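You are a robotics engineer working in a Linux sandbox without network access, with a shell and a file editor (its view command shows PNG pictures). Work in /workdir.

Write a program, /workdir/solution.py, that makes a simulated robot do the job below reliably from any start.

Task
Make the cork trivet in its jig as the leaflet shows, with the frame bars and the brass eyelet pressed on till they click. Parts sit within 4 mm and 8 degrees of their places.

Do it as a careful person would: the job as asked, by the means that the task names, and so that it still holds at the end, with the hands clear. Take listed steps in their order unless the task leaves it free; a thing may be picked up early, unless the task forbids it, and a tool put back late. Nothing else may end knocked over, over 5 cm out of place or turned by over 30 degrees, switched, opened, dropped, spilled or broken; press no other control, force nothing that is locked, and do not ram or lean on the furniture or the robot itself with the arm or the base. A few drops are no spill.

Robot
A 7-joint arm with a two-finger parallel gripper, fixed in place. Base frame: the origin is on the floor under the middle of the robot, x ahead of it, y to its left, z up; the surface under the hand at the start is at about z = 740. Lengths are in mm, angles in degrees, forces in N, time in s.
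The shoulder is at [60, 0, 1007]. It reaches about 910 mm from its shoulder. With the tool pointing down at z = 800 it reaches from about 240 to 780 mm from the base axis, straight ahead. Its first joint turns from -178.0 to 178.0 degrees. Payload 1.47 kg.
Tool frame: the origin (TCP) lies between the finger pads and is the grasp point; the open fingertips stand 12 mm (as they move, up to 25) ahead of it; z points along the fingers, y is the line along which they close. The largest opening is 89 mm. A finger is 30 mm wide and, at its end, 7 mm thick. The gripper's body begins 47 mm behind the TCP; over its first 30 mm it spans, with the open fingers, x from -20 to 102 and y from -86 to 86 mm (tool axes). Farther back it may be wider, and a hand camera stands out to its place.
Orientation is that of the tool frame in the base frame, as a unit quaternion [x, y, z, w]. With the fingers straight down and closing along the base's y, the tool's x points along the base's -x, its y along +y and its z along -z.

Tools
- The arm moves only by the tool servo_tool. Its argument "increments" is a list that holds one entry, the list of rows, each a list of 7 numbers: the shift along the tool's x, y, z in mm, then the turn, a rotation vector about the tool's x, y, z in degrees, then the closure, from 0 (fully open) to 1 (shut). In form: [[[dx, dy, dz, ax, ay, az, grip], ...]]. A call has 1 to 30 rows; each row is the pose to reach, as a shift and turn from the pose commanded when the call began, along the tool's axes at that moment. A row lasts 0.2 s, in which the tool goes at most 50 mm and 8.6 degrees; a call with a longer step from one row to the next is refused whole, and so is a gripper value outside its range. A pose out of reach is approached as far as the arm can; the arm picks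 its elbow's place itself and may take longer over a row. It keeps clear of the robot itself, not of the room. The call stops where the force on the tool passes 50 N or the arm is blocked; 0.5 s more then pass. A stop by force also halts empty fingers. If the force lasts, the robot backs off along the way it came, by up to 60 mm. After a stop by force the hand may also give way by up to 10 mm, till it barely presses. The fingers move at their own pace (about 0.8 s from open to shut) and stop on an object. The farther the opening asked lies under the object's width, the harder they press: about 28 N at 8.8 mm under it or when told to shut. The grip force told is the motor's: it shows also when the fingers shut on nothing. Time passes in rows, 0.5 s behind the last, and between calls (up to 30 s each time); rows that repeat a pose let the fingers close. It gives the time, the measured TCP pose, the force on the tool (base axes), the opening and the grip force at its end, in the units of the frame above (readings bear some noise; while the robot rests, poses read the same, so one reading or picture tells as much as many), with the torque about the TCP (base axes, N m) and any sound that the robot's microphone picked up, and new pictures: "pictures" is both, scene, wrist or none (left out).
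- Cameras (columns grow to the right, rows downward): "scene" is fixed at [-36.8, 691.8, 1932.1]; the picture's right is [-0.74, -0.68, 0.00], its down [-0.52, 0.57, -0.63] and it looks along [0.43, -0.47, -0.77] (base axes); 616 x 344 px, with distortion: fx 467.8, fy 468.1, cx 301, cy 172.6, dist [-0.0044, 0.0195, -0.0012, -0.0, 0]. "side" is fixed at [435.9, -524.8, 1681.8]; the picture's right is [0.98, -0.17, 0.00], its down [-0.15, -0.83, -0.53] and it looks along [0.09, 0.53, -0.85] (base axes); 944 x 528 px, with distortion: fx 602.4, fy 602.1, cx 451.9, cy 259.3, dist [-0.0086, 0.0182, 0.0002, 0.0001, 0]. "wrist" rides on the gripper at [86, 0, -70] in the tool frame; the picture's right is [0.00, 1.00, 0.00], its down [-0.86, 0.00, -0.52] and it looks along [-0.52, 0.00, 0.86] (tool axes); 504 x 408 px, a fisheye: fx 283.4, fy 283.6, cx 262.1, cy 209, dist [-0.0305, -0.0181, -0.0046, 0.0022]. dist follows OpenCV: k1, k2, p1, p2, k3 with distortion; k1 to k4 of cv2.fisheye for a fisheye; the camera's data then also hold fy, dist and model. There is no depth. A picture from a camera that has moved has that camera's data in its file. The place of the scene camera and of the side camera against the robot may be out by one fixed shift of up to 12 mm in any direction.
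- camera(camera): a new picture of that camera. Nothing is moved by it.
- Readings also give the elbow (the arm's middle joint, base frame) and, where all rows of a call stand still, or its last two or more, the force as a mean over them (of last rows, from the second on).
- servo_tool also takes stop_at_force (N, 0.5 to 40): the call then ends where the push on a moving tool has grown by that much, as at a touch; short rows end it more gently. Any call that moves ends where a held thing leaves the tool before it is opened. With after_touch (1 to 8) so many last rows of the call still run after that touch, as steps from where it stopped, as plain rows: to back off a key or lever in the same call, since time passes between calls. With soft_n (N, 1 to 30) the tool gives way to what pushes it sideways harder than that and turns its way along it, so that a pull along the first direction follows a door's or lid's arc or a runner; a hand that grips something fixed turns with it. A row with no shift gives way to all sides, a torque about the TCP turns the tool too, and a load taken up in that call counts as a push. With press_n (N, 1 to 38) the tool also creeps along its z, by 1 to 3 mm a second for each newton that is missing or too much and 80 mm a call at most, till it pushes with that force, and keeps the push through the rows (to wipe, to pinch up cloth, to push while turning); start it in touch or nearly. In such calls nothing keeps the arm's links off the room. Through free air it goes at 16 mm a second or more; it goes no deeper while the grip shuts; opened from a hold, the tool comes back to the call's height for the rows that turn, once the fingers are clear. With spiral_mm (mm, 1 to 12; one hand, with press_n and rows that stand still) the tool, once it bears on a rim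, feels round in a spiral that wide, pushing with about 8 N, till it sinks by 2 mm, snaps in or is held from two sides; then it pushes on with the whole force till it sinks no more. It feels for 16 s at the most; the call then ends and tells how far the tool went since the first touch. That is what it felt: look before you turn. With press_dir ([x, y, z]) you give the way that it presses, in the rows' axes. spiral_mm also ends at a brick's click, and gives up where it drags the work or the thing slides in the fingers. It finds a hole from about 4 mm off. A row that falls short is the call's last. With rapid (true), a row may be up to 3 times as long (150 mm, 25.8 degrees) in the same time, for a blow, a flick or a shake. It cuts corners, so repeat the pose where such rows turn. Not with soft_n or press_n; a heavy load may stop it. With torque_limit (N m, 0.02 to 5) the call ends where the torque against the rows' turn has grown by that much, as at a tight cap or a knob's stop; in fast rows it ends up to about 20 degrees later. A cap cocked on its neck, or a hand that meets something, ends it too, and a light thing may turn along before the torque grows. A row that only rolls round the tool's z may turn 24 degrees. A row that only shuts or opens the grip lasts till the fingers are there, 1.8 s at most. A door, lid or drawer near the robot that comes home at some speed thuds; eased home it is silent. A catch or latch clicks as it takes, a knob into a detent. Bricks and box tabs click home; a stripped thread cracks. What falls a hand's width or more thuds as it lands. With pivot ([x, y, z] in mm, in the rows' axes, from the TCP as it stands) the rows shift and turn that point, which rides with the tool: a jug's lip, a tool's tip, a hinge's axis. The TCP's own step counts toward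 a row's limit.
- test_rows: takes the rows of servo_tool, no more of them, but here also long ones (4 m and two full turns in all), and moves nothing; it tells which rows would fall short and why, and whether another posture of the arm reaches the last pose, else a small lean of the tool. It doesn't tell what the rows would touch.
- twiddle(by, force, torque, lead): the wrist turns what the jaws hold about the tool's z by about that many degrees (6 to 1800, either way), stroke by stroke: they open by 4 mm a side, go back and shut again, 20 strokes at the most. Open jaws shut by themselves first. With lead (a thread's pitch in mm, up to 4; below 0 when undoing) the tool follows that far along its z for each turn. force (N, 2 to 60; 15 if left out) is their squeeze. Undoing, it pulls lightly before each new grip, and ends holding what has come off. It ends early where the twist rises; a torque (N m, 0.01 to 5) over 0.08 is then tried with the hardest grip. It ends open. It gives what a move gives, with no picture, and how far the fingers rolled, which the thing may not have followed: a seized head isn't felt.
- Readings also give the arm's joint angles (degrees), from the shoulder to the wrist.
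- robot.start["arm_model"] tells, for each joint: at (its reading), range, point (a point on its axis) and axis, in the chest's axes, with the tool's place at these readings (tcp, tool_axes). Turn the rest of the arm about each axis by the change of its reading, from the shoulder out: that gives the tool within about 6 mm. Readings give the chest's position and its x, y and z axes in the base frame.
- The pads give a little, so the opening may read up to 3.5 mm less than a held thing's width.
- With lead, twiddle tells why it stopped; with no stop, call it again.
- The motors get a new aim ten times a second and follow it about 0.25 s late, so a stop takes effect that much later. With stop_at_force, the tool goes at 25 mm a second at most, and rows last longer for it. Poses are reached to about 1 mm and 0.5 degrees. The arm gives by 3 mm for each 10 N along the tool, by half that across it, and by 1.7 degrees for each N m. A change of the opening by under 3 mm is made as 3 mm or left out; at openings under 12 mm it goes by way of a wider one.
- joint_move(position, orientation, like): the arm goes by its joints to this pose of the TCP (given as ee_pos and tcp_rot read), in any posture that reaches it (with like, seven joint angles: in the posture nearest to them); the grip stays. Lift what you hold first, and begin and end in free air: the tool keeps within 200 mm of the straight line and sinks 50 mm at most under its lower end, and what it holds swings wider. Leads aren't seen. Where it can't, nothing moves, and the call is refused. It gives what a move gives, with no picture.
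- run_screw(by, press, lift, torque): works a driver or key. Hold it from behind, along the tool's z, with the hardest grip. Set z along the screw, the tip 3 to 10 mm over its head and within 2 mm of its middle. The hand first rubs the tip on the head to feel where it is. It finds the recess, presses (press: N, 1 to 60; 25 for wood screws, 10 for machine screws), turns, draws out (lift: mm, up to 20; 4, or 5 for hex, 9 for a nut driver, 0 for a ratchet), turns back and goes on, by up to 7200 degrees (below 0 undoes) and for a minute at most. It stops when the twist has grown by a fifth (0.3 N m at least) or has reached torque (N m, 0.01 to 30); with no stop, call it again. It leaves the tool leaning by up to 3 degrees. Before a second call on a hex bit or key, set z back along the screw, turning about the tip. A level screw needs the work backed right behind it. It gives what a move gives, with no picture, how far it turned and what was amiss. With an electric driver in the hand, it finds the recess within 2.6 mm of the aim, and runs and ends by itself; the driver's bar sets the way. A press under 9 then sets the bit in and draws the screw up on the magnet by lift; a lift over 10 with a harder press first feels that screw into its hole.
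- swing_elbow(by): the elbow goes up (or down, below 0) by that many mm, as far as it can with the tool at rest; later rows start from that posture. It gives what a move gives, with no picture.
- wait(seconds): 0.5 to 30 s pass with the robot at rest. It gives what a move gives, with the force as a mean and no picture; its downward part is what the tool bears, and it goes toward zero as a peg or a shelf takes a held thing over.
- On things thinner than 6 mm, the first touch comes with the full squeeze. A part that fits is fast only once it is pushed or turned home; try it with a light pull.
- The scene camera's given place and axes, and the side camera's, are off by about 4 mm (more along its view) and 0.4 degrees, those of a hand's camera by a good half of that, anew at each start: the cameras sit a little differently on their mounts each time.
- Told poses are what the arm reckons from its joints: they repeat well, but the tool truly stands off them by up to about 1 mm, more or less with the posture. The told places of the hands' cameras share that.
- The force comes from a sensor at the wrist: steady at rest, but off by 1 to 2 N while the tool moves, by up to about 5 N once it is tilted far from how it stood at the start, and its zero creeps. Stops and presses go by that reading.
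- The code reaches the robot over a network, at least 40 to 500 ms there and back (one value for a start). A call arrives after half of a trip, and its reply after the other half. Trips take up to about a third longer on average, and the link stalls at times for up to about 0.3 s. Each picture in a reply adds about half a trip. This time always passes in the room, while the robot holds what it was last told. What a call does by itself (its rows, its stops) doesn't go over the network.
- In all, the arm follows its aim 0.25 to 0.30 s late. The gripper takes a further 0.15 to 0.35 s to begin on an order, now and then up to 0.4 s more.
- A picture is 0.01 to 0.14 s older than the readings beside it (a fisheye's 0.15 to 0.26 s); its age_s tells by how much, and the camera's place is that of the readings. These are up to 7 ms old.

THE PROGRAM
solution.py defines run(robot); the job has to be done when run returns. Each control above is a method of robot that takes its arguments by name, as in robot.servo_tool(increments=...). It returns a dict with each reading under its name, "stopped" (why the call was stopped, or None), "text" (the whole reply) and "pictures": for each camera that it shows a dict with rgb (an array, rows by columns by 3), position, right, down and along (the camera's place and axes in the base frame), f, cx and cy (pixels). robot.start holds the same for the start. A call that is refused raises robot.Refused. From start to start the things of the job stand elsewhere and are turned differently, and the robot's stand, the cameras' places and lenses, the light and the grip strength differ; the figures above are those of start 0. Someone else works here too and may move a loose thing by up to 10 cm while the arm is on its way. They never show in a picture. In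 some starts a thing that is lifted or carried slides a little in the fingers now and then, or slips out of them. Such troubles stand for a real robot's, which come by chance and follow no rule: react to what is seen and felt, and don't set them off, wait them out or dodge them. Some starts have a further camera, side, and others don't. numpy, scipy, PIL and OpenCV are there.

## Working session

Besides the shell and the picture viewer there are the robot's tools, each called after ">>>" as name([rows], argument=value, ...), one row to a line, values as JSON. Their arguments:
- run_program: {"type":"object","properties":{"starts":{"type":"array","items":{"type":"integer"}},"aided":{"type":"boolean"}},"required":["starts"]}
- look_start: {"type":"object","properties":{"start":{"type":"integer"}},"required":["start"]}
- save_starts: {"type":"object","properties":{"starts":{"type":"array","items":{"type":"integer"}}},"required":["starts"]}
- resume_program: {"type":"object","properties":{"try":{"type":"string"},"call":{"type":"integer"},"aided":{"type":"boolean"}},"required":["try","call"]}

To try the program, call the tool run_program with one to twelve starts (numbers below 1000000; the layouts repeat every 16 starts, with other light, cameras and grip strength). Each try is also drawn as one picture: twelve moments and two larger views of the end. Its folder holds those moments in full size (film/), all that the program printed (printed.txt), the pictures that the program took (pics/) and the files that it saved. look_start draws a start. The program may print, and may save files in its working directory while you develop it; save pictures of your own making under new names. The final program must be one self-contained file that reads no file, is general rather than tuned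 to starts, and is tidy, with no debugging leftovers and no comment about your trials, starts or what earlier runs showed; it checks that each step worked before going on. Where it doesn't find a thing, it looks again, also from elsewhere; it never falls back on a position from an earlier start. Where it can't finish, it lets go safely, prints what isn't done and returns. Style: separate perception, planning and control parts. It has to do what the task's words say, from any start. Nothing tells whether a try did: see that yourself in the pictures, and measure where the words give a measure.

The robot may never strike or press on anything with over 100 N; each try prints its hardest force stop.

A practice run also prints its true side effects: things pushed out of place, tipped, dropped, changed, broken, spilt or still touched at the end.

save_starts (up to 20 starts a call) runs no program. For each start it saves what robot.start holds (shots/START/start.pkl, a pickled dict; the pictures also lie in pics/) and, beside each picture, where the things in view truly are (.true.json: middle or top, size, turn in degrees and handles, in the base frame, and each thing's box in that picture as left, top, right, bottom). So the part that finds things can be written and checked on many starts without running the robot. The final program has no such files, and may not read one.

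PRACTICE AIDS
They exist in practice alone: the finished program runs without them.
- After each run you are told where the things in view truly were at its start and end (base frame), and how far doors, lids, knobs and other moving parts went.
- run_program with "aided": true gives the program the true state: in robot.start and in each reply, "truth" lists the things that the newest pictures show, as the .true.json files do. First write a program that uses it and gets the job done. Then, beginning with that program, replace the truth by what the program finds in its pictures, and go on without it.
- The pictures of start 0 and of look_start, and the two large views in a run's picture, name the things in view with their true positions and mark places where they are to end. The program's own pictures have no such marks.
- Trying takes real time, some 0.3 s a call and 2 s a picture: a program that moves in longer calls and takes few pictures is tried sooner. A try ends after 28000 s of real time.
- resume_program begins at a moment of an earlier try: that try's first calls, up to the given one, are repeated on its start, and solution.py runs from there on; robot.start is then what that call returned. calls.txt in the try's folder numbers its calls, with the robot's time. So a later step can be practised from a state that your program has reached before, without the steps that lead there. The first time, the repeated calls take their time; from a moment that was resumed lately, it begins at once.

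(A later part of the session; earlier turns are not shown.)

```bash
cd /workdir && cat src/a_kit.py src/b_see.py
```

```text
"""Makes the cork trivet in its jig: long bars, short bars, red corks, plain corks, eyelet.

The file has five parts: the shapes of the kit and the hand, perception, planning, control,
and the job that ties them together. Lengths are in mm, angles in degrees, forces in N.
"""
import collections
import copy
import functools
import itertools
from dataclasses import dataclass, replace

import cv2
import numpy as np
from scipy.ndimage import binary_fill_holes, gaussian_filter1d, map_coordinates
from scipy.optimize import least_squares
from scipy.spatial.transform import Rotation

# ======================================================================================
# Shapes of the kit and the hand
# ======================================================================================

# Heights are counted from the table. The board's x axis points along its tab.
TABLE_GUESS = 740.0
BOARD_HALF, BOARD_TOP, RIBS_HALF, RIB_TOP, PEG_TOP = 72.8, 9.0, 54.0, 20.0, 22.5
TAB_END, TAB_HALF, TAB_HOLE, TAB_HOLE_RADIUS = 129.8, 24.9, 104.9, 8.0
JIG_HALF, JIG_TOP = 88.0, 8.0
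LEAFLET_WIDTH, LEAFLET_DEPTH, LEAFLET_HEIGHT, LEAFLET_BLANK = 420.0, 193.0, 265.0, 22.0
SIZE = {'long': (145.6, 18.0, 16.0), 'short': (109.2, 18.0, 16.0),
        'red': (49.0, 24.0, 24.0), 'plain': (49.0, 24.0, 24.0), 'eyelet': (23.6, 23.6, 17.3)}
NAME = {'long': 'long bar', 'short': 'short bar', 'red': 'red cork', 'plain': 'plain cork',
        'eyelet': 'eyelet'}
BARS, CORKS = ('long', 'short'), ('red', 'plain')
HOLE_OFFSET, HOLE_RADIUS = {'long': 45.0, 'short': 33.0}, 3.4
HEAD_RADIUS, HEAD_HEIGHT, SHANK_RADIUS, BORE_RADIUS = 11.75, 8.8, 7.4, 4.45
RIGHT, ON_SIDE, ON_HEAD = 'right', 'on its side', 'on its head'  # how a part may lie
FULL_OPENING, FINGER_HALF_WIDTH = 89.0, 15.0
UP = np.array([0.0, 0.0, 1.0])


@dataclass(frozen=True)
class Seat:
    """Where a part belongs on the board: its middle, its turn and the height of its top."""
    kind: str
    x: float
    y: float
    yaw: float
    top: float


# The leaflet's steps in their order. Red corks lie along the tab, plain ones across it.
SEATS = ([Seat('long', 0.0, 63.8 * s, 0.0, 25.0) for s in (1, -1)]
         + [Seat('short', 63.8 * s, 0.0, 90.0, 25.0) for s in (-1, 1)]
         + [Seat('red', 28.4 * s, y * s, 0.0, 33.0) for s in (1, -1) for y in (42.3, 14.6)]
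         + [Seat('plain', -x * s, 28.4 * s, 90.0, 33.0) for s in (1, -1) for x in (42.3, 14.6)]
         + [Seat('eyelet', TAB_HOLE, 0.0, 0.0, 18.0)])


def unit(angle):
    return np.array([np.cos(np.radians(angle)), np.sin(np.radians(angle)), 0.0])


def bearing(vector):
    return float(np.degrees(np.arctan2(vector[1], vector[0])))


def wrap(angle, period=360.0):
    return (angle + period / 2) % period - period / 2


def turn(rotation_vector):
    return Rotation.from_rotvec(rotation_vector, degrees=True).as_matrix()


@dataclass(frozen=True, eq=False)
class Frame:
    """A rigid placement: an origin and three axes (the matrix's columns)."""
    origin: np.ndarray
    axes: np.ndarray

    @staticmethod
    def level(origin, yaw):
        return Frame(np.array(origin, float), turn(yaw * UP))

    @property
    def yaw(self):
        return bearing(self.axes[:, 0])

    def outward(self, points):
        return np.asarray(points, float) @ self.axes.T + self.origin

    def inward(self, points):
        return (np.asarray(points, float) - self.origin) @ self.axes

    def then(self, other):
        return Frame(self.outward(other.origin), self.axes @ other.axes)

    def inverse(self):
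        return Frame(self.inward(np.zeros(3)), self.axes.T)

    def shifted(self, shift):
        return Frame(self.origin + shift, self.axes)

    def turned_about(self, point, rotation_vector):
        rotation = turn(rotation_vector)
        return Frame(point + rotation @ (self.origin - point), rotation @ self.axes)

    def nudged(self, change):
        """The frame shifted by change[:3] and turned by change[3:], along its own axes."""
        return self.then(Frame(np.array(change[:3], float), turn(change[3:])))


@dataclass(frozen=True, eq=False)
class Box:
    frame: Frame
    half: np.ndarray

    @staticmethod
    def between(low, high):
        low, high = np.array(low, float), np.array(high, float)
        return Box(Frame.level((low + high) / 2, 0.0), np.abs(high - low) / 2)

    def within(self, frame):
        return Box(frame.then(self.frame), self.half)

    def distance(self, points):
        excess = np.abs(self.frame.inward(points)) - self.half
        return np.linalg.norm(np.maximum(excess, 0), axis=-1) + np.minimum(excess.max(-1), 0)

    def skin(self, spacing):
        """Points that cover the surface."""
        ticks = [np.linspace(-1, 1, int(np.ceil(2 * h / spacing)) + 1) for h in self.half]
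        grid = np.stack(np.meshgrid(*ticks), -1).reshape(-1, 3)
        return self.frame.outward(grid[np.abs(grid).max(1) > 0.999] * self.half)

    def pieces(self):
        return [self.skin(15)]


@dataclass(frozen=True, eq=False)
class Leaflet:
    """The tent-shaped leaflet; its frame lies on the table, with y along the ridge."""
    frame: Frame

    def distance(self, points):
        local = np.abs(self.frame.inward(points))
        slope = np.arctan2(LEAFLET_DEPTH / 2, LEAFLET_HEIGHT)
        face = (local[..., 0] - LEAFLET_DEPTH / 2) * np.cos(slope) + local[..., 2] * np.sin(slope)
        return np.max([face, local[..., 1] - LEAFLET_WIDTH / 2, local[..., 2] - LEAFLET_HEIGHT], 0)

    def pieces(self):
        """The corners of narrow slices, from above the blank strip at its foot."""
        foot = LEAFLET_DEPTH / 2 * (1 - LEAFLET_BLANK / LEAFLET_HEIGHT)
        profile = (-foot, LEAFLET_BLANK), (0, LEAFLET_HEIGHT), (foot, LEAFLET_BLANK)
        cuts = np.linspace(-0.5, 0.5, 9) * LEAFLET_WIDTH
        return [self.frame.outward([(x, y, z) for x, z in np.linspace(profile[:-1], profile[1:], 6).reshape(-1, 2)
                                    for y in ends]) for ends in zip(cuts, cuts[1:])]


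@dataclass(eq=False)
class Part:
    """A part. Its frame lies in its middle, with x along it and z up. An eyelet on its side has
    its frame in the middle of its head, with x toward the shank."""
    kind: str
    frame: Frame
    lie: str = RIGHT

    @property
    def size(self):
        x, y, z = SIZE[self.kind]
        return (x, y, z) if self.lie != ON_SIDE else (x, z, y) if self.kind in BARS else (x, y, y)

    @property
    def box(self):
        return Box(self.frame, np.array(self.size) / 2)

    def lying(self, table_z, lie):
        """The part where it is, but lying level on the table."""
        part = replace(self, lie=lie)
        part.frame = Frame.level([*self.frame.origin[:2], table_z + part.size[2] / 2], self.frame.yaw)
        return part


def tip_reach(gap):
    """How far the fingertips stand ahead of the TCP; they swing on 55 mm links."""
    return float(np.sqrt(55.0 ** 2 - (gap / 2 - 9.0) ** 2) - 30.0)


def finger_boxes(gap):
    """The fingers and their links in the tool frame, the two tips first."""
    tip, width = tip_reach(gap), FINGER_HALF_WIDTH
    pieces = ((0, 7, 0, 20), (0, 11, 20, 38), (-2, 24, 38, 54), (-6, 42, 54, 100))
    return [Box.between((-width, side * (gap / 2 + inner), tip - near),
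                        (width, side * (gap / 2 + outer), tip - far))
            for inner, outer, near, far in pieces for side in (1, -1)]


PALM = Box.between((-22, -52, -47), (22, 52, -77))
HAND_BODY = [PALM,
             Box.between((-40, -55, -77), (40, 55, -150)),
             Box.between((-72, -22, -95), (-40, 22, -150)),
             Box.between((66, -24, -55), (114, 24, -108)),
             Box.between((40, -12, -108), (95, 12, -150)),
             Box.between((-46, -46, -150), (46, 46, -300))]


# ======================================================================================
# Perception
# ======================================================================================

BRIGHTNESS, WARMTH = range(2)  # the layers of a picture in which edges are sought
HUE = (1, 0.75, 0)             # weighs redness and yellowness into one hue
WARM = 0.3                     # the hue above which a spot is wood, cork or brass
RED = 0.65                     # the redness above which a spot is stained cork
FIXED = 1e-3                   # the spread of a quantity that a fit must leave alone
ON_TABLE = (20, 20, FIXED, FIXED, FIXED, 20)


class View:
    """A picture of the hand's fisheye camera, with its colours told against the table's."""

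    def __init__(self, picture, tool, gap, mount, table_tint=None):
        axes = np.array([picture['right'], picture['down'], picture['along']], float).T
        self.camera = Frame(np.array(picture['position'], float), axes).nudged(mount)
        self.tool = tool
        self.focal = np.array([picture['f'], picture['fy']], float)
        self.middle = np.array([picture['cx'], picture['cy']], float)
        self.distortion = np.array(picture['dist'], float)
        rgb = np.asarray(picture['rgb'], np.float32) + 4
        self.clear = self._field_of_view(rgb.shape[:2])
        for box in finger_boxes(gap) + [PALM]:
            self.hide(box.within(tool))
        logs = np.log(cv2.GaussianBlur(rgb, (0, 0), 0.8))
        tone = np.dstack([logs[..., 0] - logs[..., 1], logs[..., 1] - logs[..., 2], logs[..., 1]])
        self.table_tint = self._table_tint(tone, table_tint)
        self.tone = (tone - self.table_tint).astype(np.float32)  # redness, yellowness, lightness
        red_green, green_blue, green = self.table_tint
        balanced = rgb / np.exp([green + red_green, green, green - green_blue])
        self.layers = balanced[..., 0], balanced @ (1, -0.25, -0.75)

    def _field_of_view(self, shape):
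        rows, columns = np.indices(shape)
        radius = np.hypot(columns - self.middle[0], rows - self.middle[1])
        clear = np.zeros(shape, np.uint8)
        clear[2:-2, 2:-2] = radius[2:-2, 2:-2] < 0.93 * self.focal[0]
        return clear

    def _table_tint(self, tone, earlier):
        usable = tone[(self.clear > 0) & (tone[..., 2] > np.log(35))]
        green = usable[usable[:, 0] < np.percentile(usable[:, 0], 10) + 0.08]
        tint = np.median(green, axis=0)
        return earlier if earlier is not None and tint[0] > earlier[0] + 0.12 else tint

    def project(self, points):
        local = self.camera.inward(points)
        sideways = np.linalg.norm(local[..., :2], axis=-1, keepdims=True) + 1e-9
        angle = np.minimum(np.arctan2(sideways, local[..., 2:]), 1.3)
        stretch = 1 + sum(k * angle ** (2 * i + 2) for i, k in enumerate(self.distortion))
        return local[..., :2] / sideways * angle * stretch * self.focal + self.middle

    def hide(self, shape, margin=3):
        """Marks the part of the picture that a shape covers."""
        self.clear = self.clear.copy()
        for piece in shape.pieces():
            hull = cv2.convexHull(np.round(self.project(piece)).astype(np.int32))
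            cv2.fillConvexPoly(self.clear, hull, 0)
            cv2.polylines(self.clear, [hull], True, 0, 2 * margin + 1)

    def without(self, shapes):
        view = copy.copy(self)
        for shape in shapes:
            view.hide(shape)
        return view

    def remounted(self, change):
        view = copy.copy(self)
        view.camera = self.camera.nudged(change)
        return view

    def shows(self, pixels):
        return sample(self.clear, pixels, order=0) > 0

    def sees_red(self, part):
        """Whether the top of a part looks stained."""
        length, _, height = SIZE[part.kind]
        top = [(x * length, y, height / 2 - 1) for x in np.linspace(-0.35, 0.35, 15) for y in (-4, 0, 4)]
        return np.median(sample(self.tone[..., 0], self.project(part.frame.outward(top)))) > RED


def sample(layer, pixels, order=1):
    return map_coordinates(layer, [pixels[..., 1], pixels[..., 0]], order=order)


def disc(radius):
    return cv2.getStructuringElement(cv2.MORPH_ELLIPSE, (2 * int(radius) + 1,) * 2)


def grown(mask, radius):
    return cv2.dilate(mask.astype(np.uint8), disc(radius)) > 0


def tidied(mask, gap, speck):
    """A mask with its gaps closed and its specks removed, up to these radii."""
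    closed = cv2.morphologyEx(mask.astype(np.uint8), cv2.MORPH_CLOSE, disc(gap))
    return cv2.morphologyEx(closed, cv2.MORPH_OPEN, disc(speck)) > 0


def blobs(mask):
    """The connected regions of a mask, the largest first."""
    count, labels, stats, _ = cv2.connectedComponentsWithStats(mask.astype(np.uint8))
    for index in sorted(range(1, count), key=lambda i: -stats[i, cv2.CC_STAT_AREA]):
        yield labels == index


class Overhead:
    """Several views blended into one look from straight above, at a given height."""
    CELL = 2.0

    def __init__(self, views, middle, half, height):
        ticks = np.arange(-half, half, self.CELL)
        x, y = np.meshgrid(middle[0] + ticks, middle[1] + ticks)
        self.points = np.dstack([x, y, np.full_like(x, height)])
        total, tone = np.zeros(x.shape), np.zeros(self.points.shape)
        for view in views:
            pixels = view.project(self.points).astype(np.float32)
            rays = view.camera.origin - self.points
            steepness = rays[..., 2] / np.linalg.norm(rays, axis=-1)
            weight = cv2.remap(view.clear, pixels, None, cv2.INTER_NEAREST) * steepness ** 16
            weight[steepness < 0.62] = 0
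            tone += weight[..., None] * cv2.remap(view.tone, pixels, None, cv2.INTER_LINEAR)
            total += weight
        self.seen = total > 0
        self.tone = tone / np.maximum(total, 1e-12)[..., None]
        self.warm = self.seen & (self.tone @ HUE > WARM)
        self.green = self.seen & (self.tone[..., 0] < 0.08) & (np.abs(self.tone[..., 1]) < 0.12)

    def cell_of(self, points):
        return (np.asarray(points)[..., :2] - self.points[0, 0, :2]) / self.CELL

    def inside(self, outline):
        mask = np.zeros(self.seen.shape, np.uint8)
        cv2.fillConvexPoly(mask, np.round(self.cell_of(outline)).astype(np.int32), 1)
        return mask > 0


def find_table(overhead):
    """The outline of as much of the table as has been seen; things on it may cut it into patches."""
    regions = itertools.islice(blobs(tidied(overhead.green, 0, 4)), 4)
    patches = [overhead.points[region][:, :2] for region in regions]
    if not patches:
        return None
    large = [patch for patch in patches if len(patch) > 0.15 * len(patches[0])]
    return cv2.convexHull(np.vstack(large).astype(np.float32))[:, 0]


def find_board(overhead, table_outline, table_z):
    """The board's rough frame, on the table under the middle of its square."""
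    for region in blobs(tidied(overhead.warm & overhead.inside(table_outline), 2, 7)):
        points = overhead.points[region]
        if not 0.9 < len(points) * overhead.CELL ** 2 / (2 * BOARD_HALF) ** 2 < 1.35:
            continue
        best_share, best = 0.0, None
        for yaw in range(0, 360, 2):
            frame = Frame.level([*(points.mean(0) - 10.5 * unit(yaw))[:2], table_z], yaw)
< truncated lines 364-425 >
...     if score < 0.62 or fill < 0.88:
                break
            parts.append(Part(kind, frame))
            mask[parts[-1].box.distance(points) < 4] = 0
    return parts


def over_work(board, points, margin):
    """Which points lie over the jig or the tab, or within a margin of them."""
    x, y, _ = np.moveaxis(board.inward(points), -1, 0)
    return (np.maximum(np.abs(x), np.abs(y)) < JIG_HALF + margin) | (
        (x > 0) & (x < TAB_END + 8 + margin) & (np.abs(y) < TAB_HALF + 8 + margin))


def find_parts(overhead, table_outline, board, kinds, ruled_out, in_full_view):
    """The parts of some kinds that lie on the table."""
    on_board = over_work(board, overhead.points, -3)
    loose = overhead.warm & overhead.inside(table_outline) & ~on_board
    stained = grown(tidied(overhead.tone[..., 0] > RED, 2, 2), 1)
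    unseen = grown(~overhead.seen & ~on_board, 1)
    parts = []
    for red in (True, False):
        for region in blobs(tidied(loose & (stained == red), 2, 2)):
            area = region.sum() * overhead.CELL ** 2
            if area < 300:
                break
            if area > 12000 or (in_full_view and (region & unseen).any()):
                continue
            rows, columns = np.nonzero(region)
            window = np.s_[max(rows.min() - 8, 0):rows.max() + 9, max(columns.min() - 8, 0):columns.max() + 9]
            parts += split_blob(region[window], overhead.points[window],
                                [kind for kind in SIZE if kind in kinds and (kind == 'red') == red], ruled_out)
    return [part.lying(board.origin[2], RIGHT) for part in parts
            if not over_work(board, part.box.skin(5), -5).any()]


class Changes:
    """Where a look at the work differs from an earlier one that was taken from the same pose."""

    def __init__(self, earlier, view, board, height):
        before, now = (Overhead([look], board.origin, 210, board.origin[2] + height) for look in (earlier, view))
        seen = before.seen & now.seen
        difference = now.tone - before.tone
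        difference -= np.median(difference[seen], axis=0)
        difference[..., 2] *= np.where(difference[..., 2] < 0, 0.3, 1)  # mere shade counts for little
        contrast = np.linalg.norm(difference / (0.1, 0.12, 0.25), axis=-1)
        strength = (np.clip(contrast - 0.5, 0, 1) * seen).astype(np.float32)
        self.strength = cv2.morphologyEx(cv2.morphologyEx(strength, cv2.MORPH_OPEN, disc(1)), cv2.MORPH_CLOSE, disc(2))
        self.points, self.warm, self.red, self.board = now.points, now.warm, now.tone[..., 0] > RED, board

    def share_of(self, part):
        """How much of a part's footprint has changed."""
        x, y, _ = np.moveaxis(np.abs(part.frame.inward(self.points)), -1, 0)
        return self.strength[(x < SIZE[part.kind][0] / 2 - 2) & (y < SIZE[part.kind][1] / 2 - 2)].mean()

    def stray(self, kind):
        """The likeliest place of a part that has come to lie on the work, wholly or partly; or None."""
        length, _, height = SIZE[kind]
        near = self.warm & (self.red == (kind == 'red')) & over_work(self.board, self.points, length)
        score, _, frame = best_footprint(self.strength * near, self.points, kind)
        part = Part(kind, frame.shifted((4 - height / 2) * UP))
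        return part if score > 0.25 and over_work(self.board, part.box.skin(5), 6).any() else None


class Outline:
    """Points on a shape's edges, each with its direction, its darker side and its layer."""

    def __init__(self):
        self.rows = []

    def line(self, start, end, outward, layer, spacing=4.0):
        start, end = np.array(start, float), np.array(end, float)
        length = np.linalg.norm(end - start)
        for share in np.linspace(0, 1, int(length / spacing) + 2):
            self.rows.append([*(start + share * (end - start)), *((end - start) / length), *outward, layer])

    def ring(self, middle, radius, sign, layer, count=16):
        for angle in np.arange(count) * 360.0 / count:
            self.rows.append([*(middle + radius * unit(angle)), *unit(angle + 90), *(sign * unit(angle)), layer])

    def holes(self, kind, frame):
        for side in (1, -1):
            middle = frame.outward([side * HOLE_OFFSET[kind], 0, SIZE[kind][2] / 2])
            self.ring(middle, HOLE_RADIUS, -1, BRIGHTNESS)

    def arrays(self):
        table = np.array(self.rows)
        return table[:, :3], table[:, 3:6], table[:, 6:9], table[:, 9].astype(int)


def seat_frame(seat):
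    return Frame.level([seat.x, seat.y, seat.top - SIZE[seat.kind][2] / 2], seat.yaw)


def board_outline(filled, eye):
    """The board's edges that stand out against the jig or the table, seen from a point."""
    outline = Outline()

    def rim(middle, direction, half_length, height, layer=BRIGHTNESS):
        middle, along = middle + height * UP, half_length * unit(direction + 90)
        if (eye - middle) @ unit(direction) < 0:
            outline.line(middle - along, middle + along, unit(direction), layer)

    bars = [seat for seat in filled if seat.kind in BARS]
    for direction in (0, 90, 180, 270):
        covered = any(unit(direction)[:2] @ (seat.x, seat.y) > 1 for seat in bars)
        if covered:
            rim(BOARD_HALF * unit(direction), direction, 50, bars[0].top, WARMTH)
        elif direction:
            rim(BOARD_HALF * unit(direction), direction, 48 if bars else 69, BOARD_TOP)
        elif not bars:
            for side in (90, 270):
                rim(BOARD_HALF * unit(0) + 56 * unit(side), 0, 13, BOARD_TOP)
    for side in (90, 270):
        rim(107 * unit(0) + TAB_HALF * unit(side), side, 19, BOARD_TOP)
    rim(TAB_END * unit(0), 0, TAB_HALF - 3, BOARD_TOP)
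    if not any(seat.kind == 'eyelet' for seat in filled):
        outline.ring(np.array([TAB_HOLE, 0, BOARD_TOP]), TAB_HOLE_RADIUS, -1, BRIGHTNESS, 24)
    for seat in bars:
        outline.holes(seat.kind, seat_frame(seat))
    return outline


def part_outline(part, eye, held):
    """A part's edges in its own frame, seen from a point."""
    outline, kind = Outline(), part.kind
    x, y, z = part.box.half
    if kind in BARS:
        for side in (1, -1):
            outline.line((2 - x, side * y, z), (x - 2, side * y, z), (0, side, 0), WARMTH)
            outline.line((side * x, 2 - y, z), (side * x, y - 2, z), (side, 0, 0), WARMTH, 1.5)
        if part.lie == RIGHT:
            outline.holes(kind, Frame.level(np.zeros(3), 0))
    elif kind == 'eyelet':
        dark_chamfer = 0.55 if held else 0.25  # it mirrors the black fingers
        outline.ring(z * UP, HEAD_RADIUS - dark_chamfer, 1, WARMTH, 32)
        outline.ring(z * UP, BORE_RADIUS + dark_chamfer, -1, WARMTH, 24)
    else:
        facing, spread = np.arctan2(eye[2], eye[1]), np.arccos(y / np.hypot(eye[1], eye[2]))
        along = np.array([1.0, 0, 0])
        for side in (1, -1):
            normal = np.array([0, np.cos(facing + side * spread), np.sin(facing + side * spread)])
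            outline.line(y * normal - (x - 4) * along, y * normal + (x - 4) * along, normal, WARMTH, 2.5)
            end_in_view = side * eye[0] > x
            for angle in facing + np.pi * end_in_view + np.linspace(-0.9, 0.9, 10):
                spoke = np.array([0, np.cos(angle), np.sin(angle)])
                outward = -side * along if end_in_view and abs(eye[0]) < x else side * along
                outline.rows.append([*(side * x * along + (y - 0.5) * spoke), *np.cross(along, spoke),
                                     *outward, WARMTH])
    return outline


def project_edges(view, frame, edges):
    """Where edge points fall in a picture, and the direction to their darker side."""
    points, directions, outward, _ = edges
    pixels = view.project(frame.outward(points))
    along = view.project(frame.outward(points + 0.1 * directions)) - pixels
    across = along[:, ::-1] * (-1, 1) / (np.linalg.norm(along, axis=1, keepdims=True) + 1e-9)
    side = np.sum((view.project(frame.outward(points + 0.1 * outward)) - pixels) * across, 1, keepdims=True)
    return pixels, across * np.where(side < 0, -1, 1)


def match_edges(view, frame, edges, reach):
    """Seeks each edge point's step in the picture: in view?, found?, its pixel, its direction."""
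    pixels, across = project_edges(view, frame, edges)
    steps = np.arange(-reach - 1, reach + 1.01, 0.25)
    probes = pixels[:, None] + steps[:, None] * across[:, None]
    profiles = np.zeros(probes.shape[:2])
    for layer in set(edges[3]):
        profiles[edges[3] == layer] = sample(view.layers[layer], probes[edges[3] == layer])
    fall = -4 * gaussian_filter1d(profiles, 2.5, axis=1, order=1, mode='nearest')
    peak, index = fall[:, 4:-4].argmax(1) + 4, np.arange(len(fall))
    before, top, after = (fall[index, peak + k] for k in (-1, 0, 1))
    offset = steps[peak] + 0.25 * np.clip((before - after) / (2 * (before - 2 * top + after) - 1e-9), -1, 1)
    visible = view.shows(pixels)
    found = visible & (top > 0.025) & (top >= before) & (top >= after)
    return visible, found, pixels + offset[:, None] * across, across


@dataclass
class Fit:
    frame: Frame
    mount: np.ndarray
    support: float        # the share of the edge points in view that the pictures bear out
    agreeing: np.ndarray  # which ones these are, in the last view


def align(views, outline_from, frame, spread, reaches, mount_spread=(FIXED,) * 6):
    """Fits a shape's frame, and the camera's seat on its mount, to the edges in the pictures."""
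    spread = np.array([*spread, *mount_spread], float)
    free, change = spread > FIXED, np.zeros(12)
    edge_sets = [outline_from(frame.inward(view.camera.origin)).arrays() for view in views]

    def misses(values, matches):
        change[free] = values
        moved = frame.nudged(change[:6])
        return [np.sum((view.remounted(change[6:]).project(moved.outward(edges[0])) - pixels) * across, 1)
                for view, edges, (_, _, pixels, across) in zip(views, edge_sets, matches)]

    def residuals(values, matches):
        kept = [miss[match[1]] for miss, match in zip(misses(values, matches), matches)]
        return np.concatenate([*kept, values / spread[free]])

    for reach in reaches:
        matches = [match_edges(view.remounted(change[6:]), frame.nudged(change[:6]), edges, reach)
                   for view, edges in zip(views, edge_sets)]
        values = least_squares(residuals, change[free], args=(matches,), loss='cauchy',
                               f_scale=max(0.5, reach / 4), max_nfev=15).x
        agreeing = [match[1] & (np.abs(miss) < 1.2) for miss, match in zip(misses(values, matches), matches)]
    in_view = sum(match[0].sum() for match in matches)
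    return Fit(frame.nudged(change[:6]), change[6:].copy(),
               sum(a.sum() for a in agreeing) / max(in_view, 20), agreeing[-1])


def measure_board(views, board, filled, spread, mount_spread=(FIXED,) * 6, reaches=(3, 2, 1.5)):
    return align(views, lambda eye: board_outline(filled, eye), board, spread, reaches, mount_spread)


def measure_part(view, part):
    return align([view], lambda eye: part_outline(part, eye, False), part.frame, ON_TABLE, (10, 6, 3, 2))


def measure_held(view, part):
    """A part in the fingers. A bar or an eyelet is also sought where it may have slid to; a cork
    rolls into its pocket by itself."""
    if part.kind in CORKS:
        slides, spread = (0,), (FIXED, 1, FIXED, FIXED, FIXED, FIXED)
    else:
        slides = (0, 3, -3, 6, -6)
        spread = (3, 1.5, 0.5, FIXED, 0.5, 2) if part.kind in BARS else (2, 2, FIXED, FIXED, FIXED, FIXED)
    fits = [align([view], lambda eye: part_outline(part, eye, True), part.frame.shifted(slide * view.tool.axes[:, 0]),
                  spread, (5, 3, 2)) for slide in slides]
    return max(fits, key=lambda fit: fit.support + 0.08 * (fit is fits[0]))


def eyelet_shape(tilt):
    """The rims of the head and of the shank, round the head's middle, with the shank swung
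    from straight down toward x."""
    rims = np.array([unit(angle) for angle in range(0, 360, 15)])
    head, shank = ([radius * rims + z * UP for z in heights] for radius, heights in (
        (HEAD_RADIUS, (HEAD_HEIGHT / 2, -HEAD_HEIGHT / 2)), (SHANK_RADIUS, (0, HEAD_HEIGHT / 2 - SIZE['eyelet'][2]))))
    return np.array([np.vstack(head), np.vstack(shank)]) @ turn((0, tilt, 0))


def eyelet_as_it_lies(views, part, table_z):
    """Tries the eyelet's ways to lie against its silhouettes; gives the best, or None."""
    silhouettes = []
    for view in views:
        near = np.zeros_like(view.clear)
        reach = Box(part.frame, np.array([20, 20, 14])).skin(20)
        cv2.fillConvexPoly(near, cv2.convexHull(np.round(view.project(reach)).astype(np.int32)), 1)
        hue = view.tone @ HUE * near
        if not (hue > WARM).any():
            return None
        silhouettes.append(binary_fill_holes(next(blobs(hue > np.median(hue[hue > WARM]) / 2))))

    def drawn(view, shape):
        mask = np.zeros_like(view.clear)
        for piece in view.project(shape):
            cv2.fillConvexPoly(mask, cv2.convexHull(np.round(16 * piece).astype(np.int32)), 1, shift=4)
        return mask

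    def middle(mask):
        moments = cv2.moments(mask.astype(np.uint8), True)
        return np.array([moments['m10'], moments['m01']]) / max(moments['m00'], 1)

    def overlap(lie, tilt, yaw):
        shape, frame = eyelet_shape(tilt), Frame.level(part.frame.origin, yaw)
        frame.origin[2] = table_z - shape[..., 2].min()
        slopes = np.vstack([(view.project(frame.origin + np.eye(3)[:2]) - view.project(frame.origin)).T
                            for view in views])
        for _ in range(2):
            misses = [middle(seen) - middle(drawn(view, frame.outward(shape)))
                      for view, seen in zip(views, silhouettes)]
            frame.origin[:2] += np.linalg.lstsq(slopes, np.concatenate(misses), rcond=None)[0]
        masks = [drawn(view, frame.outward(shape)) > 0 for view in views]
        share = np.mean([(mask & seen).sum() / (mask | seen).sum() for mask, seen in zip(masks, silhouettes)])
        return share, Part('eyelet', frame).lying(table_z, lie)

    ways = [(RIGHT, 0, 0), (ON_HEAD, 180, 0), *itertools.product([ON_SIDE], (59, 90), range(0, 360, 10))]
    share, best = max(itertools.starmap(overlap, ways), key=lambda result: result[0])
    return best if share > 0.75 else None


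def part_as_it_lies(views, part, table_z):
    """A part measured in close views, whichever way it lies; None if it is not there."""
    if part.kind == 'eyelet' and len(views) > 1:
        return eyelet_as_it_lies(views, part, table_z)
    for view, lie in itertools.product(views, (RIGHT, ON_SIDE) if part.kind in BARS else (RIGHT,)):
        fit = measure_part(view, part.lying(table_z, lie))
        seen = Part(part.kind, fit.frame, lie)
        if fit.support > 0.8 and view.sees_red(seen) == (part.kind == 'red'):
            return seen
    return None
```

```bash
cd /workdir && sed -n 155,228p src/b_see.py
```

```text
        points = overhead.points[region]
        if not 0.9 < len(points) * overhead.CELL ** 2 / (2 * BOARD_HALF) ** 2 < 1.35:
            continue
        best_share, best = 0.0, None
        for yaw in range(0, 360, 2):
            frame = Frame.level([*(points.mean(0) - 10.5 * unit(yaw))[:2], table_z], yaw)
            x, y, _ = frame.inward(points).T
            on_square = np.maximum(np.abs(x), np.abs(y)) < BOARD_HALF + 1
            on_tab = (x > 0) & (x < TAB_END + 1) & (np.abs(y) < TAB_HALF + 1)
            share = np.mean(on_square | on_tab)
            if share > best_share:
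                best_share, best = share, frame
        if best_share > 0.93:
            return best
    return None


def find_leaflet(overhead, table_outline, table_z, robot_xy):
    """The leaflet, from the edge on which its white face meets the table."""
    redness, yellowness, lightness = np.moveaxis(overhead.tone, -1, 0)
    paper = overhead.seen & (redness > 0.09) & (redness < 0.3) & (yellowness < 0.1) & (lightness > 0.05)
    paper &= ~grown(~overhead.inside(table_outline), 8)
    for region in itertools.islice(blobs(tidied(paper, 3, 3)), 3):
        points = overhead.points[region]
        away = bearing(points.mean(0)[:2] - robot_xy)
        rims = []
        for yaw in np.arange(away - 50, away + 50, 0.5):
            depth = points @ unit(yaw)
            front = np.percentile(depth, 0.2)
            rims.append((np.sum(depth < front + 8), yaw, front))
        _, yaw, front = max(rims)
        along = points[points @ unit(yaw) < front + 12] @ unit(yaw + 90)
        if abs(np.ptp(along) - LEAFLET_WIDTH) < 25:
            middle = (front + LEAFLET_DEPTH / 2) * unit(yaw) + (along.min() + along.max()) / 2 * unit(yaw + 90)
            return Leaflet(Frame.level(middle + table_z * UP, yaw))
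    return None


def best_footprint(mask, points, kind, ruled_out=()):
    """Where a part's footprint fills a mask best and has it empty all round: score, fill, frame."""
    length, width, _ = SIZE[kind]
    reach = int((np.hypot(length, width) / 2 + 14) / Overhead.CELL)
    x, y = np.meshgrid(*[np.arange(-reach, reach + 1) * Overhead.CELL] * 2)
    results = []
    for yaw in np.arange(0, 180, 4.0 if length > width else 45.0):
        c, s, _ = unit(yaw)
        ends, sides = np.abs(x * c + y * s) - length / 2, np.abs(y * c - x * s) - width / 2
        core = (ends < -2) & (sides < -2)
        caps, flanks = (np.abs(ends - 7) < 5) & (sides < 0), (np.abs(sides - 7) < 5) & (ends < 0)
        fill, spill = (cv2.filter2D(mask, -1, kernel.astype(np.float32), borderType=cv2.BORDER_CONSTANT)
                       for kernel in (core / core.sum(), (caps / caps.sum() + flanks / flanks.sum()) / 2))
        for part in ruled_out:
            if part.kind == kind and abs(wrap(part.frame.yaw - yaw, 180)) < 25:
                spill[np.linalg.norm(points - part.frame.origin, axis=-1) < length / 4] = 1
        _, score, _, (column, row) = cv2.minMaxLoc(fill - spill)
        results.append((score, fill[row, column], Frame.level(points[row, column], yaw)))
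    return max(results, key=lambda result: result[0])


def split_blob(mask, points, kinds, ruled_out):
    """Explains a region by parts, the longest first. Where parts touch one another, readings
    that have proved wrong are left out."""
    mask, area, parts = mask.astype(np.float32), mask.sum(), []
    for kind in kinds:
        footprint = SIZE[kind][0] * SIZE[kind][1] / Overhead.CELL ** 2
        while mask.sum() > 0.62 * footprint:
            score, fill, frame = best_footprint(mask, points, kind, ruled_out if area > 1.4 * footprint else ())
            if score < 0.62 or fill < 0.88:
                break
            parts.append(Part(kind, frame))
            mask[parts[-1].box.distance(points) < 4] = 0
    return parts
```

```bash
cd /workdir && cat src/c_plan.py
```

```text
# ======================================================================================
# Planning
# ======================================================================================

CARRY_LIFT = 45.0     # a carried part's underside passes this high over the table
HOVER_TIPS = 66.0     # the fingertips' height for a close look and for empty moves
LOOK_PITCH = 15.0     # at this pitch the camera stands
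CAMERA_AHEAD = 65.0   # so far ahead of the fingers
PINCH_HEIGHT = {'long': 8.0, 'short': 8.0, 'red': 15.0, 'plain': 15.0, 'eyelet': 10.0}
ENTRY = {'long': PEG_TOP, 'short': 25.0, 'red': 33.0, 'plain': 33.0, 'eyelet': BOARD_TOP}
LOWEST_TIPS = {'long': RIB_TOP + 1.5, 'short': RIB_TOP + 1.5, 'red': 30.0, 'plain': 30.0, 'eyelet': BOARD_TOP + 2}
PART_MARGIN, LEAFLET_MARGIN = 2.0, 8.0


@dataclass(frozen=True, eq=False)
class Pose:
    """A pose of the tool. Its camera side faces the heading, which counts on past a half turn;
    pitch swings the fingers from straight down toward the heading, and lean sideways."""
    position: np.ndarray
    heading: float
    pitch: float = 0.0
    lean: float = 0.0

    @staticmethod
    def of(frame, near_heading):
        heading, dip, roll = Rotation.from_matrix(frame.axes).as_euler('ZYX', degrees=True)
        return Pose(frame.origin, near_heading + wrap(heading - near_heading), -dip, wrap(roll - 180))

    @property
    def frame(self):
        angles = [self.heading, -self.pitch, 180 + self.lean]
        return Frame(self.position, Rotation.from_euler('ZYX', angles, degrees=True).as_matrix())

    @property
    def angles(self):
        return np.array([self.heading, self.pitch, self.lean])

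    def shifted(self, shift):
        return replace(self, position=self.position + shift)

    def at_height(self, z):
        return self.shifted((z - self.position[2]) * UP)

    def steps_to(self, goal, stride, swing):
        """Evenly spaced poses up to the goal, at most a stride and a swing apart."""
        shift, change = goal.position - self.position, goal.angles - self.angles
        count = int(max(np.linalg.norm(shift) / stride, np.linalg.norm(change) / swing)) + 1
        return [Pose(self.position + share * shift, *(self.angles + share * change))
                for share in np.arange(1, count + 1) / count]


class Kinematics:
    """The arm's reach, with its elbow up in the plane through the shoulder and the wrist."""
    LEAST_ELBOW_BEND = 33.0
    MOVING = [0, 1, 3, 4, 5, 6]

    def __init__(self, start):
        model = start['arm_model']
        chest = Frame(np.array(start['chest position'], float), np.array(start['chest axes'], float).T)
        axes = np.array(model['axis'], float) @ chest.axes.T
        self.readings = np.array(model['at'], float)
        self.points = chest.outward(model['point'])
        self.axes = axes / np.linalg.norm(axes, axis=1, keepdims=True)
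        tool_axes = Rotation.from_matrix(np.array(model['tool_axes'], float).T).as_matrix()
        self.tool = chest.then(Frame(np.array(model['tcp'], float), tool_axes))
        self.foot = self.points[0] * (1, 1, 0)
        self.hand_length = -self.tool.inward(self.points[5])[2]
        self.span = (np.linalg.norm(np.diff(self.points[[1, 3, 5]], axis=0), axis=1).sum()
                     + np.linalg.norm(self.tool.inward(self.points[5])[:2]))

    def azimuth(self, point):
        return bearing(point - self.foot)

    def radius(self, point):
        return float(np.linalg.norm((point - self.foot)[:2]))

    def polar(self, azimuth, radius, z):
        return self.foot + radius * unit(azimuth) + z * UP

    def twist(self, pose):
        return pose.heading - self.azimuth(pose.position)

    def pose_of(self, frame):
        """The pose of a tool frame with the least twist in the wrist."""
        return Pose.of(frame, self.azimuth(frame.origin))

    def _forward(self, joints):
        link, points, axes = Frame.level(np.zeros(3), 0), [], []
        for point, axis, rotation in zip(self.points, self.axes,
                                         turn(self.axes * (joints - self.readings)[:, None])):
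            points.append(link.outward(point))
            axes.append(link.axes @ axis)
            link = link.then(Frame(point - rotation @ point, rotation))
        return link.then(self.tool), np.array(points), np.array(axes)

    def joints(self, pose):
        """The joint angles for a pose, or None if it is out of reach."""
        goal = pose.frame
        joints = np.array([self.azimuth(pose.position), 30, 0, 100, 0, 50, 0], float)
        tool, _, axes = self._forward(joints)
        joints[6] = np.sign(axes[6, 2]) * wrap(pose.heading - tool.yaw)
        for _ in range(30):
            tool, points, axes = self._forward(joints)
            error = np.r_[goal.origin - tool.origin,
                          300 * Rotation.from_matrix(goal.axes @ tool.axes.T).as_rotvec()]
            if np.linalg.norm(error) < 0.5:
                return joints
            slopes = np.vstack([np.cross(axes, tool.origin - points).T, 300 * axes.T])[:, self.MOVING]
            step = np.degrees(np.linalg.solve(slopes.T @ slopes + 25 * np.eye(6), slopes.T @ error))
            joints[self.MOVING] += step * min(1, 20 / np.abs(step).max())
            joints[3] = max(joints[3], self.LEAST_ELBOW_BEND)
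        return None

    def in_range(self, tool):
        """A quick test that rules out most tool frames that are too far away."""
        return np.linalg.norm(tool.outward([0, 0, -self.hand_length]) - self.points[1]) < self.span

    def reaches(self, pose):
        return self.in_range(pose.frame) and self.joints(pose) is not None

    def drawn_in(self, pose):
        """The pose, moved toward the robot as little as its reach asks."""
        inward = -unit(self.azimuth(pose.position))
        poses = (pose.shifted(step * inward) for step in range(0, 120, 3))
        return next(filter(self.reaches, poses), pose)

    def tilted(self, tool, pivot):
        """The pose of a tool frame, tilted about a point as little as its reach asks; or None."""
        axis = unit(self.azimuth(pivot) - 90)
        poses = (self.pose_of(tool.turned_about(pivot, tilt * axis)) for tilt in range(15))
        return next((pose for pose in poses if self.reaches(pose.shifted(35 * UP))), None)


class Scene:
    """What is known of the table and the things on it."""

    def __init__(self):
        self.table_z = TABLE_GUESS
        self.table_outline = self.board = self.leaflet = None
        self.parts, self.filled = [], []
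        self.ruled_out, self.failed_grasps = [], []

    def seat(self, seat):
        return self.board.then(seat_frame(seat))

    def work_boxes(self):
        """The jig, the board with its ribs and bare pegs, and what has been fitted to it."""
        boxes = [Box.between((-half, -half, 0), (half, half, top))
                 for half, top in ((JIG_HALF, BOARD_TOP), (BOARD_HALF, BOARD_TOP), (RIBS_HALF, RIB_TOP))]
        boxes.append(Box.between((0, -TAB_HALF, 0), (TAB_END, TAB_HALF, BOARD_TOP)))
        for seat in SEATS:
            if seat in self.filled:
                boxes.append(Part(seat.kind, seat_frame(seat)).box)
            elif seat.kind in BARS:
                pegs = seat_frame(seat).outward([(side * HOLE_OFFSET[seat.kind], 0, 0) for side in (1, -1)])
                boxes += [Box.between((x - HOLE_RADIUS, y - HOLE_RADIUS, 0), (x + HOLE_RADIUS, y + HOLE_RADIUS, PEG_TOP))
                          for x, y, _ in pegs]
        return [box.within(self.board) for box in boxes]

    def floor_under(self, points):
        """The height of the highest thing that is known to stand under any of the points."""
        tops = [self.table_z]
        for box in self.work_boxes() + [part.box for part in self.parts]:
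            if box.distance(points * (1, 1, 0) + box.frame.origin * UP).min() < 1:
                tops.append(box.frame.origin[2] + box.half[2])
        return max(tops)

    def room(self, points, skip=None, work=True):
        """How far points stay outside the margins round the leaflet, the parts and the work."""
        boxes = [part.box for part in self.parts if part is not skip] + (self.work_boxes() if work else [])
        low = points[points[:, 2] < self.table_z + 120]
        gaps = [box.distance(low).min(initial=100) - PART_MARGIN for box in boxes]
        if self.leaflet:
            gaps.append(self.leaflet.distance(points).min() - LEAFLET_MARGIN)
        return min(gaps, default=100.0)

    def has_room(self, points, skip=None):
        return self.room(points[::16], skip) > 0 and self.room(points, skip) > 0

    def seat_under(self, part):
        """The empty seat in which a part lies, or None."""
        for seat in SEATS:
            inside = self.seat(seat).inverse().then(part.frame)
            if (seat.kind == part.kind and seat not in self.filled and np.abs(inside.origin).max() < 3.5
                    and (part.kind == 'eyelet' or abs(wrap(inside.yaw, 180)) < 10)):
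                return seat
        return None

    def takes_a_filled_seat(self, part):
        """Whether a part would have to reach into one that has been fitted."""
        core = Box(part.frame, part.box.half - 5).skin(4)
        return any(Part(seat.kind, self.seat(seat)).box.distance(core).min() < -3 for seat in self.filled)

    def failed_before(self, pose):
        return any(np.linalg.norm(pose.position - other.position) < 6 and np.abs(pose.angles - other.angles).max() < 4
                   for other in self.failed_grasps)

    def on_table(self, point, margin):
        return cv2.pointPolygonTest(self.table_outline, (float(point[0]), float(point[1])), True) > margin


@functools.lru_cache
def hand_points(gap):
    """Points that cover the hand, in the tool frame."""
    fingers = finger_boxes(gap)
    return np.vstack([box.skin(4) for box in fingers[:4]] + [box.skin(12) for box in fingers[4:]]
                     + [box.skin(20) for box in HAND_BODY])


Style = collections.namedtuple('Style', 'side skew offset pitch lean')
TURN_OVER_PITCH = 58.0  # an eyelet is taken at this pitch to be swung toward its right side
TURN_OVER = {'long': (0.0, 55.0), 'short': (0.0, 55.0), 'eyelet': (-18.0, 0.0)}  # pitch and lean to lay it


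@dataclass(frozen=True, eq=False)
class Grasp:
    pose: Pose
    opening: float  # the fingers' gap on the way down
    width: float    # the gap that holding the part gives
    held: Part      # the part in the tool frame, once the fingers have squared it
    apt: bool       # whether it allows the next step: seating, or turning over what lies wrong
    pitch: float    # the tool's pitch at which the held part is level
    doubt: float    # by how much the part may hang lower than reckoned

    @property
    def fit_to_seat(self):
        return self.apt and self.held.lie == RIGHT

    @property
    def turns_over(self):
        return self.apt and self.held.lie != RIGHT


def pinch_frame(spot, top, low, width, heading, pitch):
    """The tool frame that centres the pads on a spot of the table, their lowest corner at a height."""
    rise, tilt = (top - low) / 2, np.radians(pitch)
    pad_back = -rise * np.tan(tilt)
    pad_front = min(rise / max(np.tan(tilt), 1e-6), pad_back + 2 * FINGER_HALF_WIDTH / np.cos(tilt))
    corner = spot + low * UP - (pad_back + pad_front) / 2 * unit(heading)
    axes = Pose(corner, heading, pitch).frame.axes
    return Frame(corner - axes @ (-FINGER_HALF_WIDTH, 0, tip_reach(width)), axes)


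def grasp_styles(part):
    """Ways to take a lying part: the hand's turn against it, by quarters and askew, the fingers'
    offset from its middle, and the hand's pitch and lean."""
    if part.kind in BARS:
        reach = part.size[0] / 2 - FINGER_HALF_WIDTH
        ways = itertools.product((0, 180), (0, 15, -15, 30, -30, 45, -45),
                                 (0, 8, -8, reach / 2, -reach / 2, reach - 8, 8 - reach))
    elif part.kind in CORKS:
        ways = [*itertools.product((90, 270), (0, 8, -8, 15, -15), (0, 8, -8, 15, -15)),
                *itertools.product((0, 180), (0, 12, -12, 24, -24, 36, -36), (0, 14, -14, 27, -27))]
    elif part.lie == ON_SIDE:
        ways = itertools.product((0, 180), (0, 15, -15, 30, -30, 45, -45), [0])
    else:
        ways = itertools.product(range(0, 360, 15), [0], (0, 8, -8))
    return [Style(*way, pitch, lean) for way in ways for pitch in (*range(0, 51, 5), TURN_OVER_PITCH)
            for lean in (0, 7, -7, 14, -14, 21, -21)]


def is_apt(part, style):
    if style.lean or style.skew or abs(style.offset) > (8 if part.kind in BARS else 0):
        return False
    if part.kind == 'eyelet' and part.lie != RIGHT:
        return style.pitch == TURN_OVER_PITCH and (part.lie == ON_HEAD or style.side == 0)
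    return style.pitch == 0 and (part.kind not in CORKS or style.side % 180 == 90)


def work_out_grasp(scene, kinematics, part, style, heading):
    """The grasp of a style, or None if it is out of reach or leaves no room for the hand."""
    length, thickness, top = part.size
    by_ends = part.kind in CORKS and style.side % 180 == 90
    width, breadth = (length, thickness) if by_ends else (thickness, 2 * FINGER_HALF_WIDTH)
    skew, slant = np.radians(abs(style.skew)), np.sin(np.radians(abs(style.lean)))
    span = width / np.cos(skew) + breadth * np.tan(skew)
    apt, low = is_apt(part, style), max(3.5, 8 - style.pitch / 5, 2.5 + (span / 2 + 14) * slant)
    if part.lie == ON_HEAD:
        top, low = HEAD_HEIGHT, 2.5 + (span / 2 + 14) * slant
    elif apt and part.lie == RIGHT:
        low = PINCH_HEIGHT[part.kind]
    if low + slant * width / 2 > top - 5:
        return None
    spot = part.frame.outward(style.offset * unit(style.side)) * (1, 1, 0) + scene.table_z * UP
    upright = pinch_frame(spot, top, low, width, heading, style.pitch)
    tool = upright.turned_about(spot + top / 2 * UP, style.lean * unit(heading))
    pose = Pose.of(tool, heading)
    if not kinematics.in_range(tool) or scene.failed_before(pose):
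        return None
    swept = [replace(part, frame=part.frame.turned_about(spot, share * style.skew * UP)) for share in (0.5, 1)]
    for spare in (14 if style.lean else 18, 11, 7):
        opening = round(span + spare)
        if opening <= FULL_OPENING and scene.has_room(tool.outward(hand_points(opening)), part):
            if style.skew and min(scene.room(step.box.skin(6), part) for step in swept) < -PART_MARGIN:
                return None
            held = replace(part, frame=upright.inverse().then(swept[-1].frame))
            grasp = Grasp(pose, opening, width, held, apt, style.pitch, slant * width / 2)
            return grasp if kinematics.reaches(pose) else None
    return None


def plan_grasp(scene, kinematics, part, only_apt=False):
    """The simplest grasp that the arm reaches with room for the hand, or None."""
    azimuth, yaw = kinematics.azimuth(part.frame.origin), part.frame.yaw
    options = []
    for style in grasp_styles(part):
        twist, apt = wrap(yaw + style.side + style.skew - azimuth), is_apt(part, style)
        if (apt or not only_apt) and abs(twist) < (170 if style.pitch < 15 else 80 if style.pitch < 50 else 20):
            cost = (200 * (not apt) + style.pitch * (1 + abs(twist) / 40) + 2 * abs(style.lean)
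                    + 0.8 * abs(style.skew) + 0.4 * abs(style.offset) + 0.03 * abs(twist))
            options.append((cost, style, azimuth + twist))
    grasps = (work_out_grasp(scene, kinematics, part, style, heading) for _, style, heading in sorted(options))
    return next(filter(None, grasps), None)


def plan_rescue(scene, kinematics, part):
    """A wide grasp for a part that lies on the work, tilted as it may be; or None. The fingers
    shut above all else, so that they cannot take the board along."""
    length, thickness, height = part.size
    top = part.frame.origin[2] + height / 2
    if part.kind in BARS:
        ways = [(side, offset, thickness) for side in (0, 180) for offset in range(-40, 41, 8)]
    elif part.kind in CORKS:
        ways = [(side, 0, length) for side in (90, 270)]
        ways += [(side, offset, thickness) for side in (0, 180) for offset in (0, 10, -10)]
    else:
        ways = [(side, 0, thickness) for side in range(0, 360, 30)]
    options = []
    for (side, offset, width), spare in itertools.product(ways, (28, 16, 9)):
        opening, heading = round(width + spare), part.frame.yaw + side
        tips = part.frame.outward([offset, 0, -height / 2 - 3])
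        sweep = Box(Frame.level(tips, heading), np.array([FINGER_HALF_WIDTH, opening / 2 + 7, 1]))
        tips[2] = max(tips[2], scene.floor_under(sweep.skin(2)) + 1.5, scene.table_z + 3.5)
        upright = Pose(tips + tip_reach(width) * UP, heading).frame
        pose = kinematics.tilted(upright, tips)
        bite = top - tips[2] - (8 if part.kind in CORKS and width == thickness else 0)
        if pose and bite > 0 and scene.room(pose.frame.outward(hand_points(opening))) > -PART_MARGIN:
            cost = (-1.5 * min(bite, 12) - 0.2 * spare + 0.1 * abs(offset) + 0.01 * abs(kinematics.twist(pose))
                    + 3 * (part.kind in CORKS and width == length) + 15 * scene.failed_before(pose))
            held = replace(part, frame=upright.inverse().then(part.frame))
            options.append((cost, Grasp(pose, opening, width, held, False, 0, 10 + length / 8)))
    return min(options, key=lambda option: option[0])[1] if options else None


def plan_set_down(scene, kinematics, grasp, near):
    """The pose that lays a held part on a free spot near a point, where it gives an apt grasp or
    is turned over; or None."""
    held, hand = grasp.held, hand_points(round(grasp.width + 16))
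    pitch, lean = TURN_OVER[held.kind] if grasp.turns_over else (grasp.pitch, 0)
    twists = (0, 165, -165) if held.kind == 'eyelet' and held.lie == ON_SIDE and not grasp.apt else (0,)
    spots = [kinematics.polar(kinematics.azimuth(scene.board.origin) + offset, radius, scene.table_z)
             for offset in range(-60, 61, 3) for radius in range(440, 681, 20)]
    spots.sort(key=lambda spot: np.linalg.norm(spot - near))
    for spare, spot, twist in itertools.product((45 if grasp.turns_over else 25, 8), spots, twists):
        pose = Pose(spot, kinematics.azimuth(spot) + twist, pitch, lean)
        laid = replace(held, frame=pose.frame.then(held.frame))
        shift = spot + laid.size[2] / 2 * UP - laid.frame.origin
        pose, laid.frame = pose.shifted(shift), laid.frame.shifted(shift)
        if (scene.on_table(spot, 90) and scene.room(laid.box.skin(10)) > spare
                and scene.room(pose.frame.outward(hand)) > spare / 2 and kinematics.reaches(pose)
                and (grasp.turns_over or plan_grasp(scene, kinematics, laid, only_apt=True))):
            return pose
    return None


def plan_further_looks(scene, kinematics, part):
    """Two poses: with the camera straight over a part, and to one side of it."""
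    azimuth, spot = kinematics.azimuth(part.frame.origin), part.frame.origin

    def look(twist, aside):
        heading = azimuth + twist
        pose = Pose(spot - CAMERA_AHEAD * unit(heading) + aside * unit(heading + 90), heading, LOOK_PITCH)
        return kinematics.drawn_in(pose.at_height(scene.table_z + HOVER_TIPS + 25))

    def room(pose):
        return min(scene.room(pose.frame.outward(hand_points(FULL_OPENING))), 5)

    return [max(itertools.starmap(look, itertools.product((0, 45, -45, 90, -90), sides)), key=room)
            for sides in ([0], (90, -90))]


def plan_inspection(scene, kinematics):
    """The pose that has the camera over the board and the fingers out of its way."""
    azimuth = kinematics.azimuth(scene.board.origin)
    return Pose(scene.board.origin - CAMERA_AHEAD * unit(azimuth) + 150 * UP, azimuth, LOOK_PITCH)


def seating_pose(scene, kinematics, seat, side, held):
    """The pose that puts a held part on its seat, turned by side; None if it is out of reach."""
    goal = scene.seat(seat).nudged([0, 0, 0, 0, 0, side])
    return kinematics.tilted(goal.then(held.frame.inverse()), goal.outward([0, 0, 3 - held.size[2] / 2]))


def plan_seating(scene, kinematics, seat, grasp):
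    """The way round in which a held part goes to its seat with room for the hand; or None."""
    options = []
    for side in range(0, 360, 30 if seat.kind == 'eyelet' else 180):
        pose = seating_pose(scene, kinematics, seat, side, grasp.held)
        if pose:
            room = scene.room(pose.frame.outward(hand_points(round(grasp.width + 8))), work=False)
            options.append((abs(kinematics.twist(pose)) + 50 * max(2 - room, 0), side))
    return min(options)[1] if options else None


def plan_route(scene, kinematics, start, goal, points):
    """Waypoints from one raised pose to another that keep the hand's points off the leaflet."""

    def drawn_in(pose, radius, angles):
        if kinematics.radius(pose.position) > radius:
            pose = replace(pose, position=kinematics.polar(kinematics.azimuth(pose.position), radius,
                                                           pose.position[2]))
        return Pose(pose.position, *angles)

    def room_at(pose):
        return scene.leaflet.distance(pose.frame.outward(points)).min()

    def room(route):
        return min(room_at(step) for a, b in zip([start] + route, route) for step in a.steps_to(b, 20, 8))

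    if scene.leaflet is None:
        return [goal]
    needed = min(room_at(start), room_at(goal), 2 * LEAFLET_MARGIN)
    routes = [[goal]] + [[drawn_in(start, radius, start.angles), drawn_in(goal, radius, goal.angles), goal]
                         for radius in (680, 620, 560, 500, 440)]
    for route in routes:
        if room(route) > needed - 2:
            return route
    return max(routes, key=room)
```

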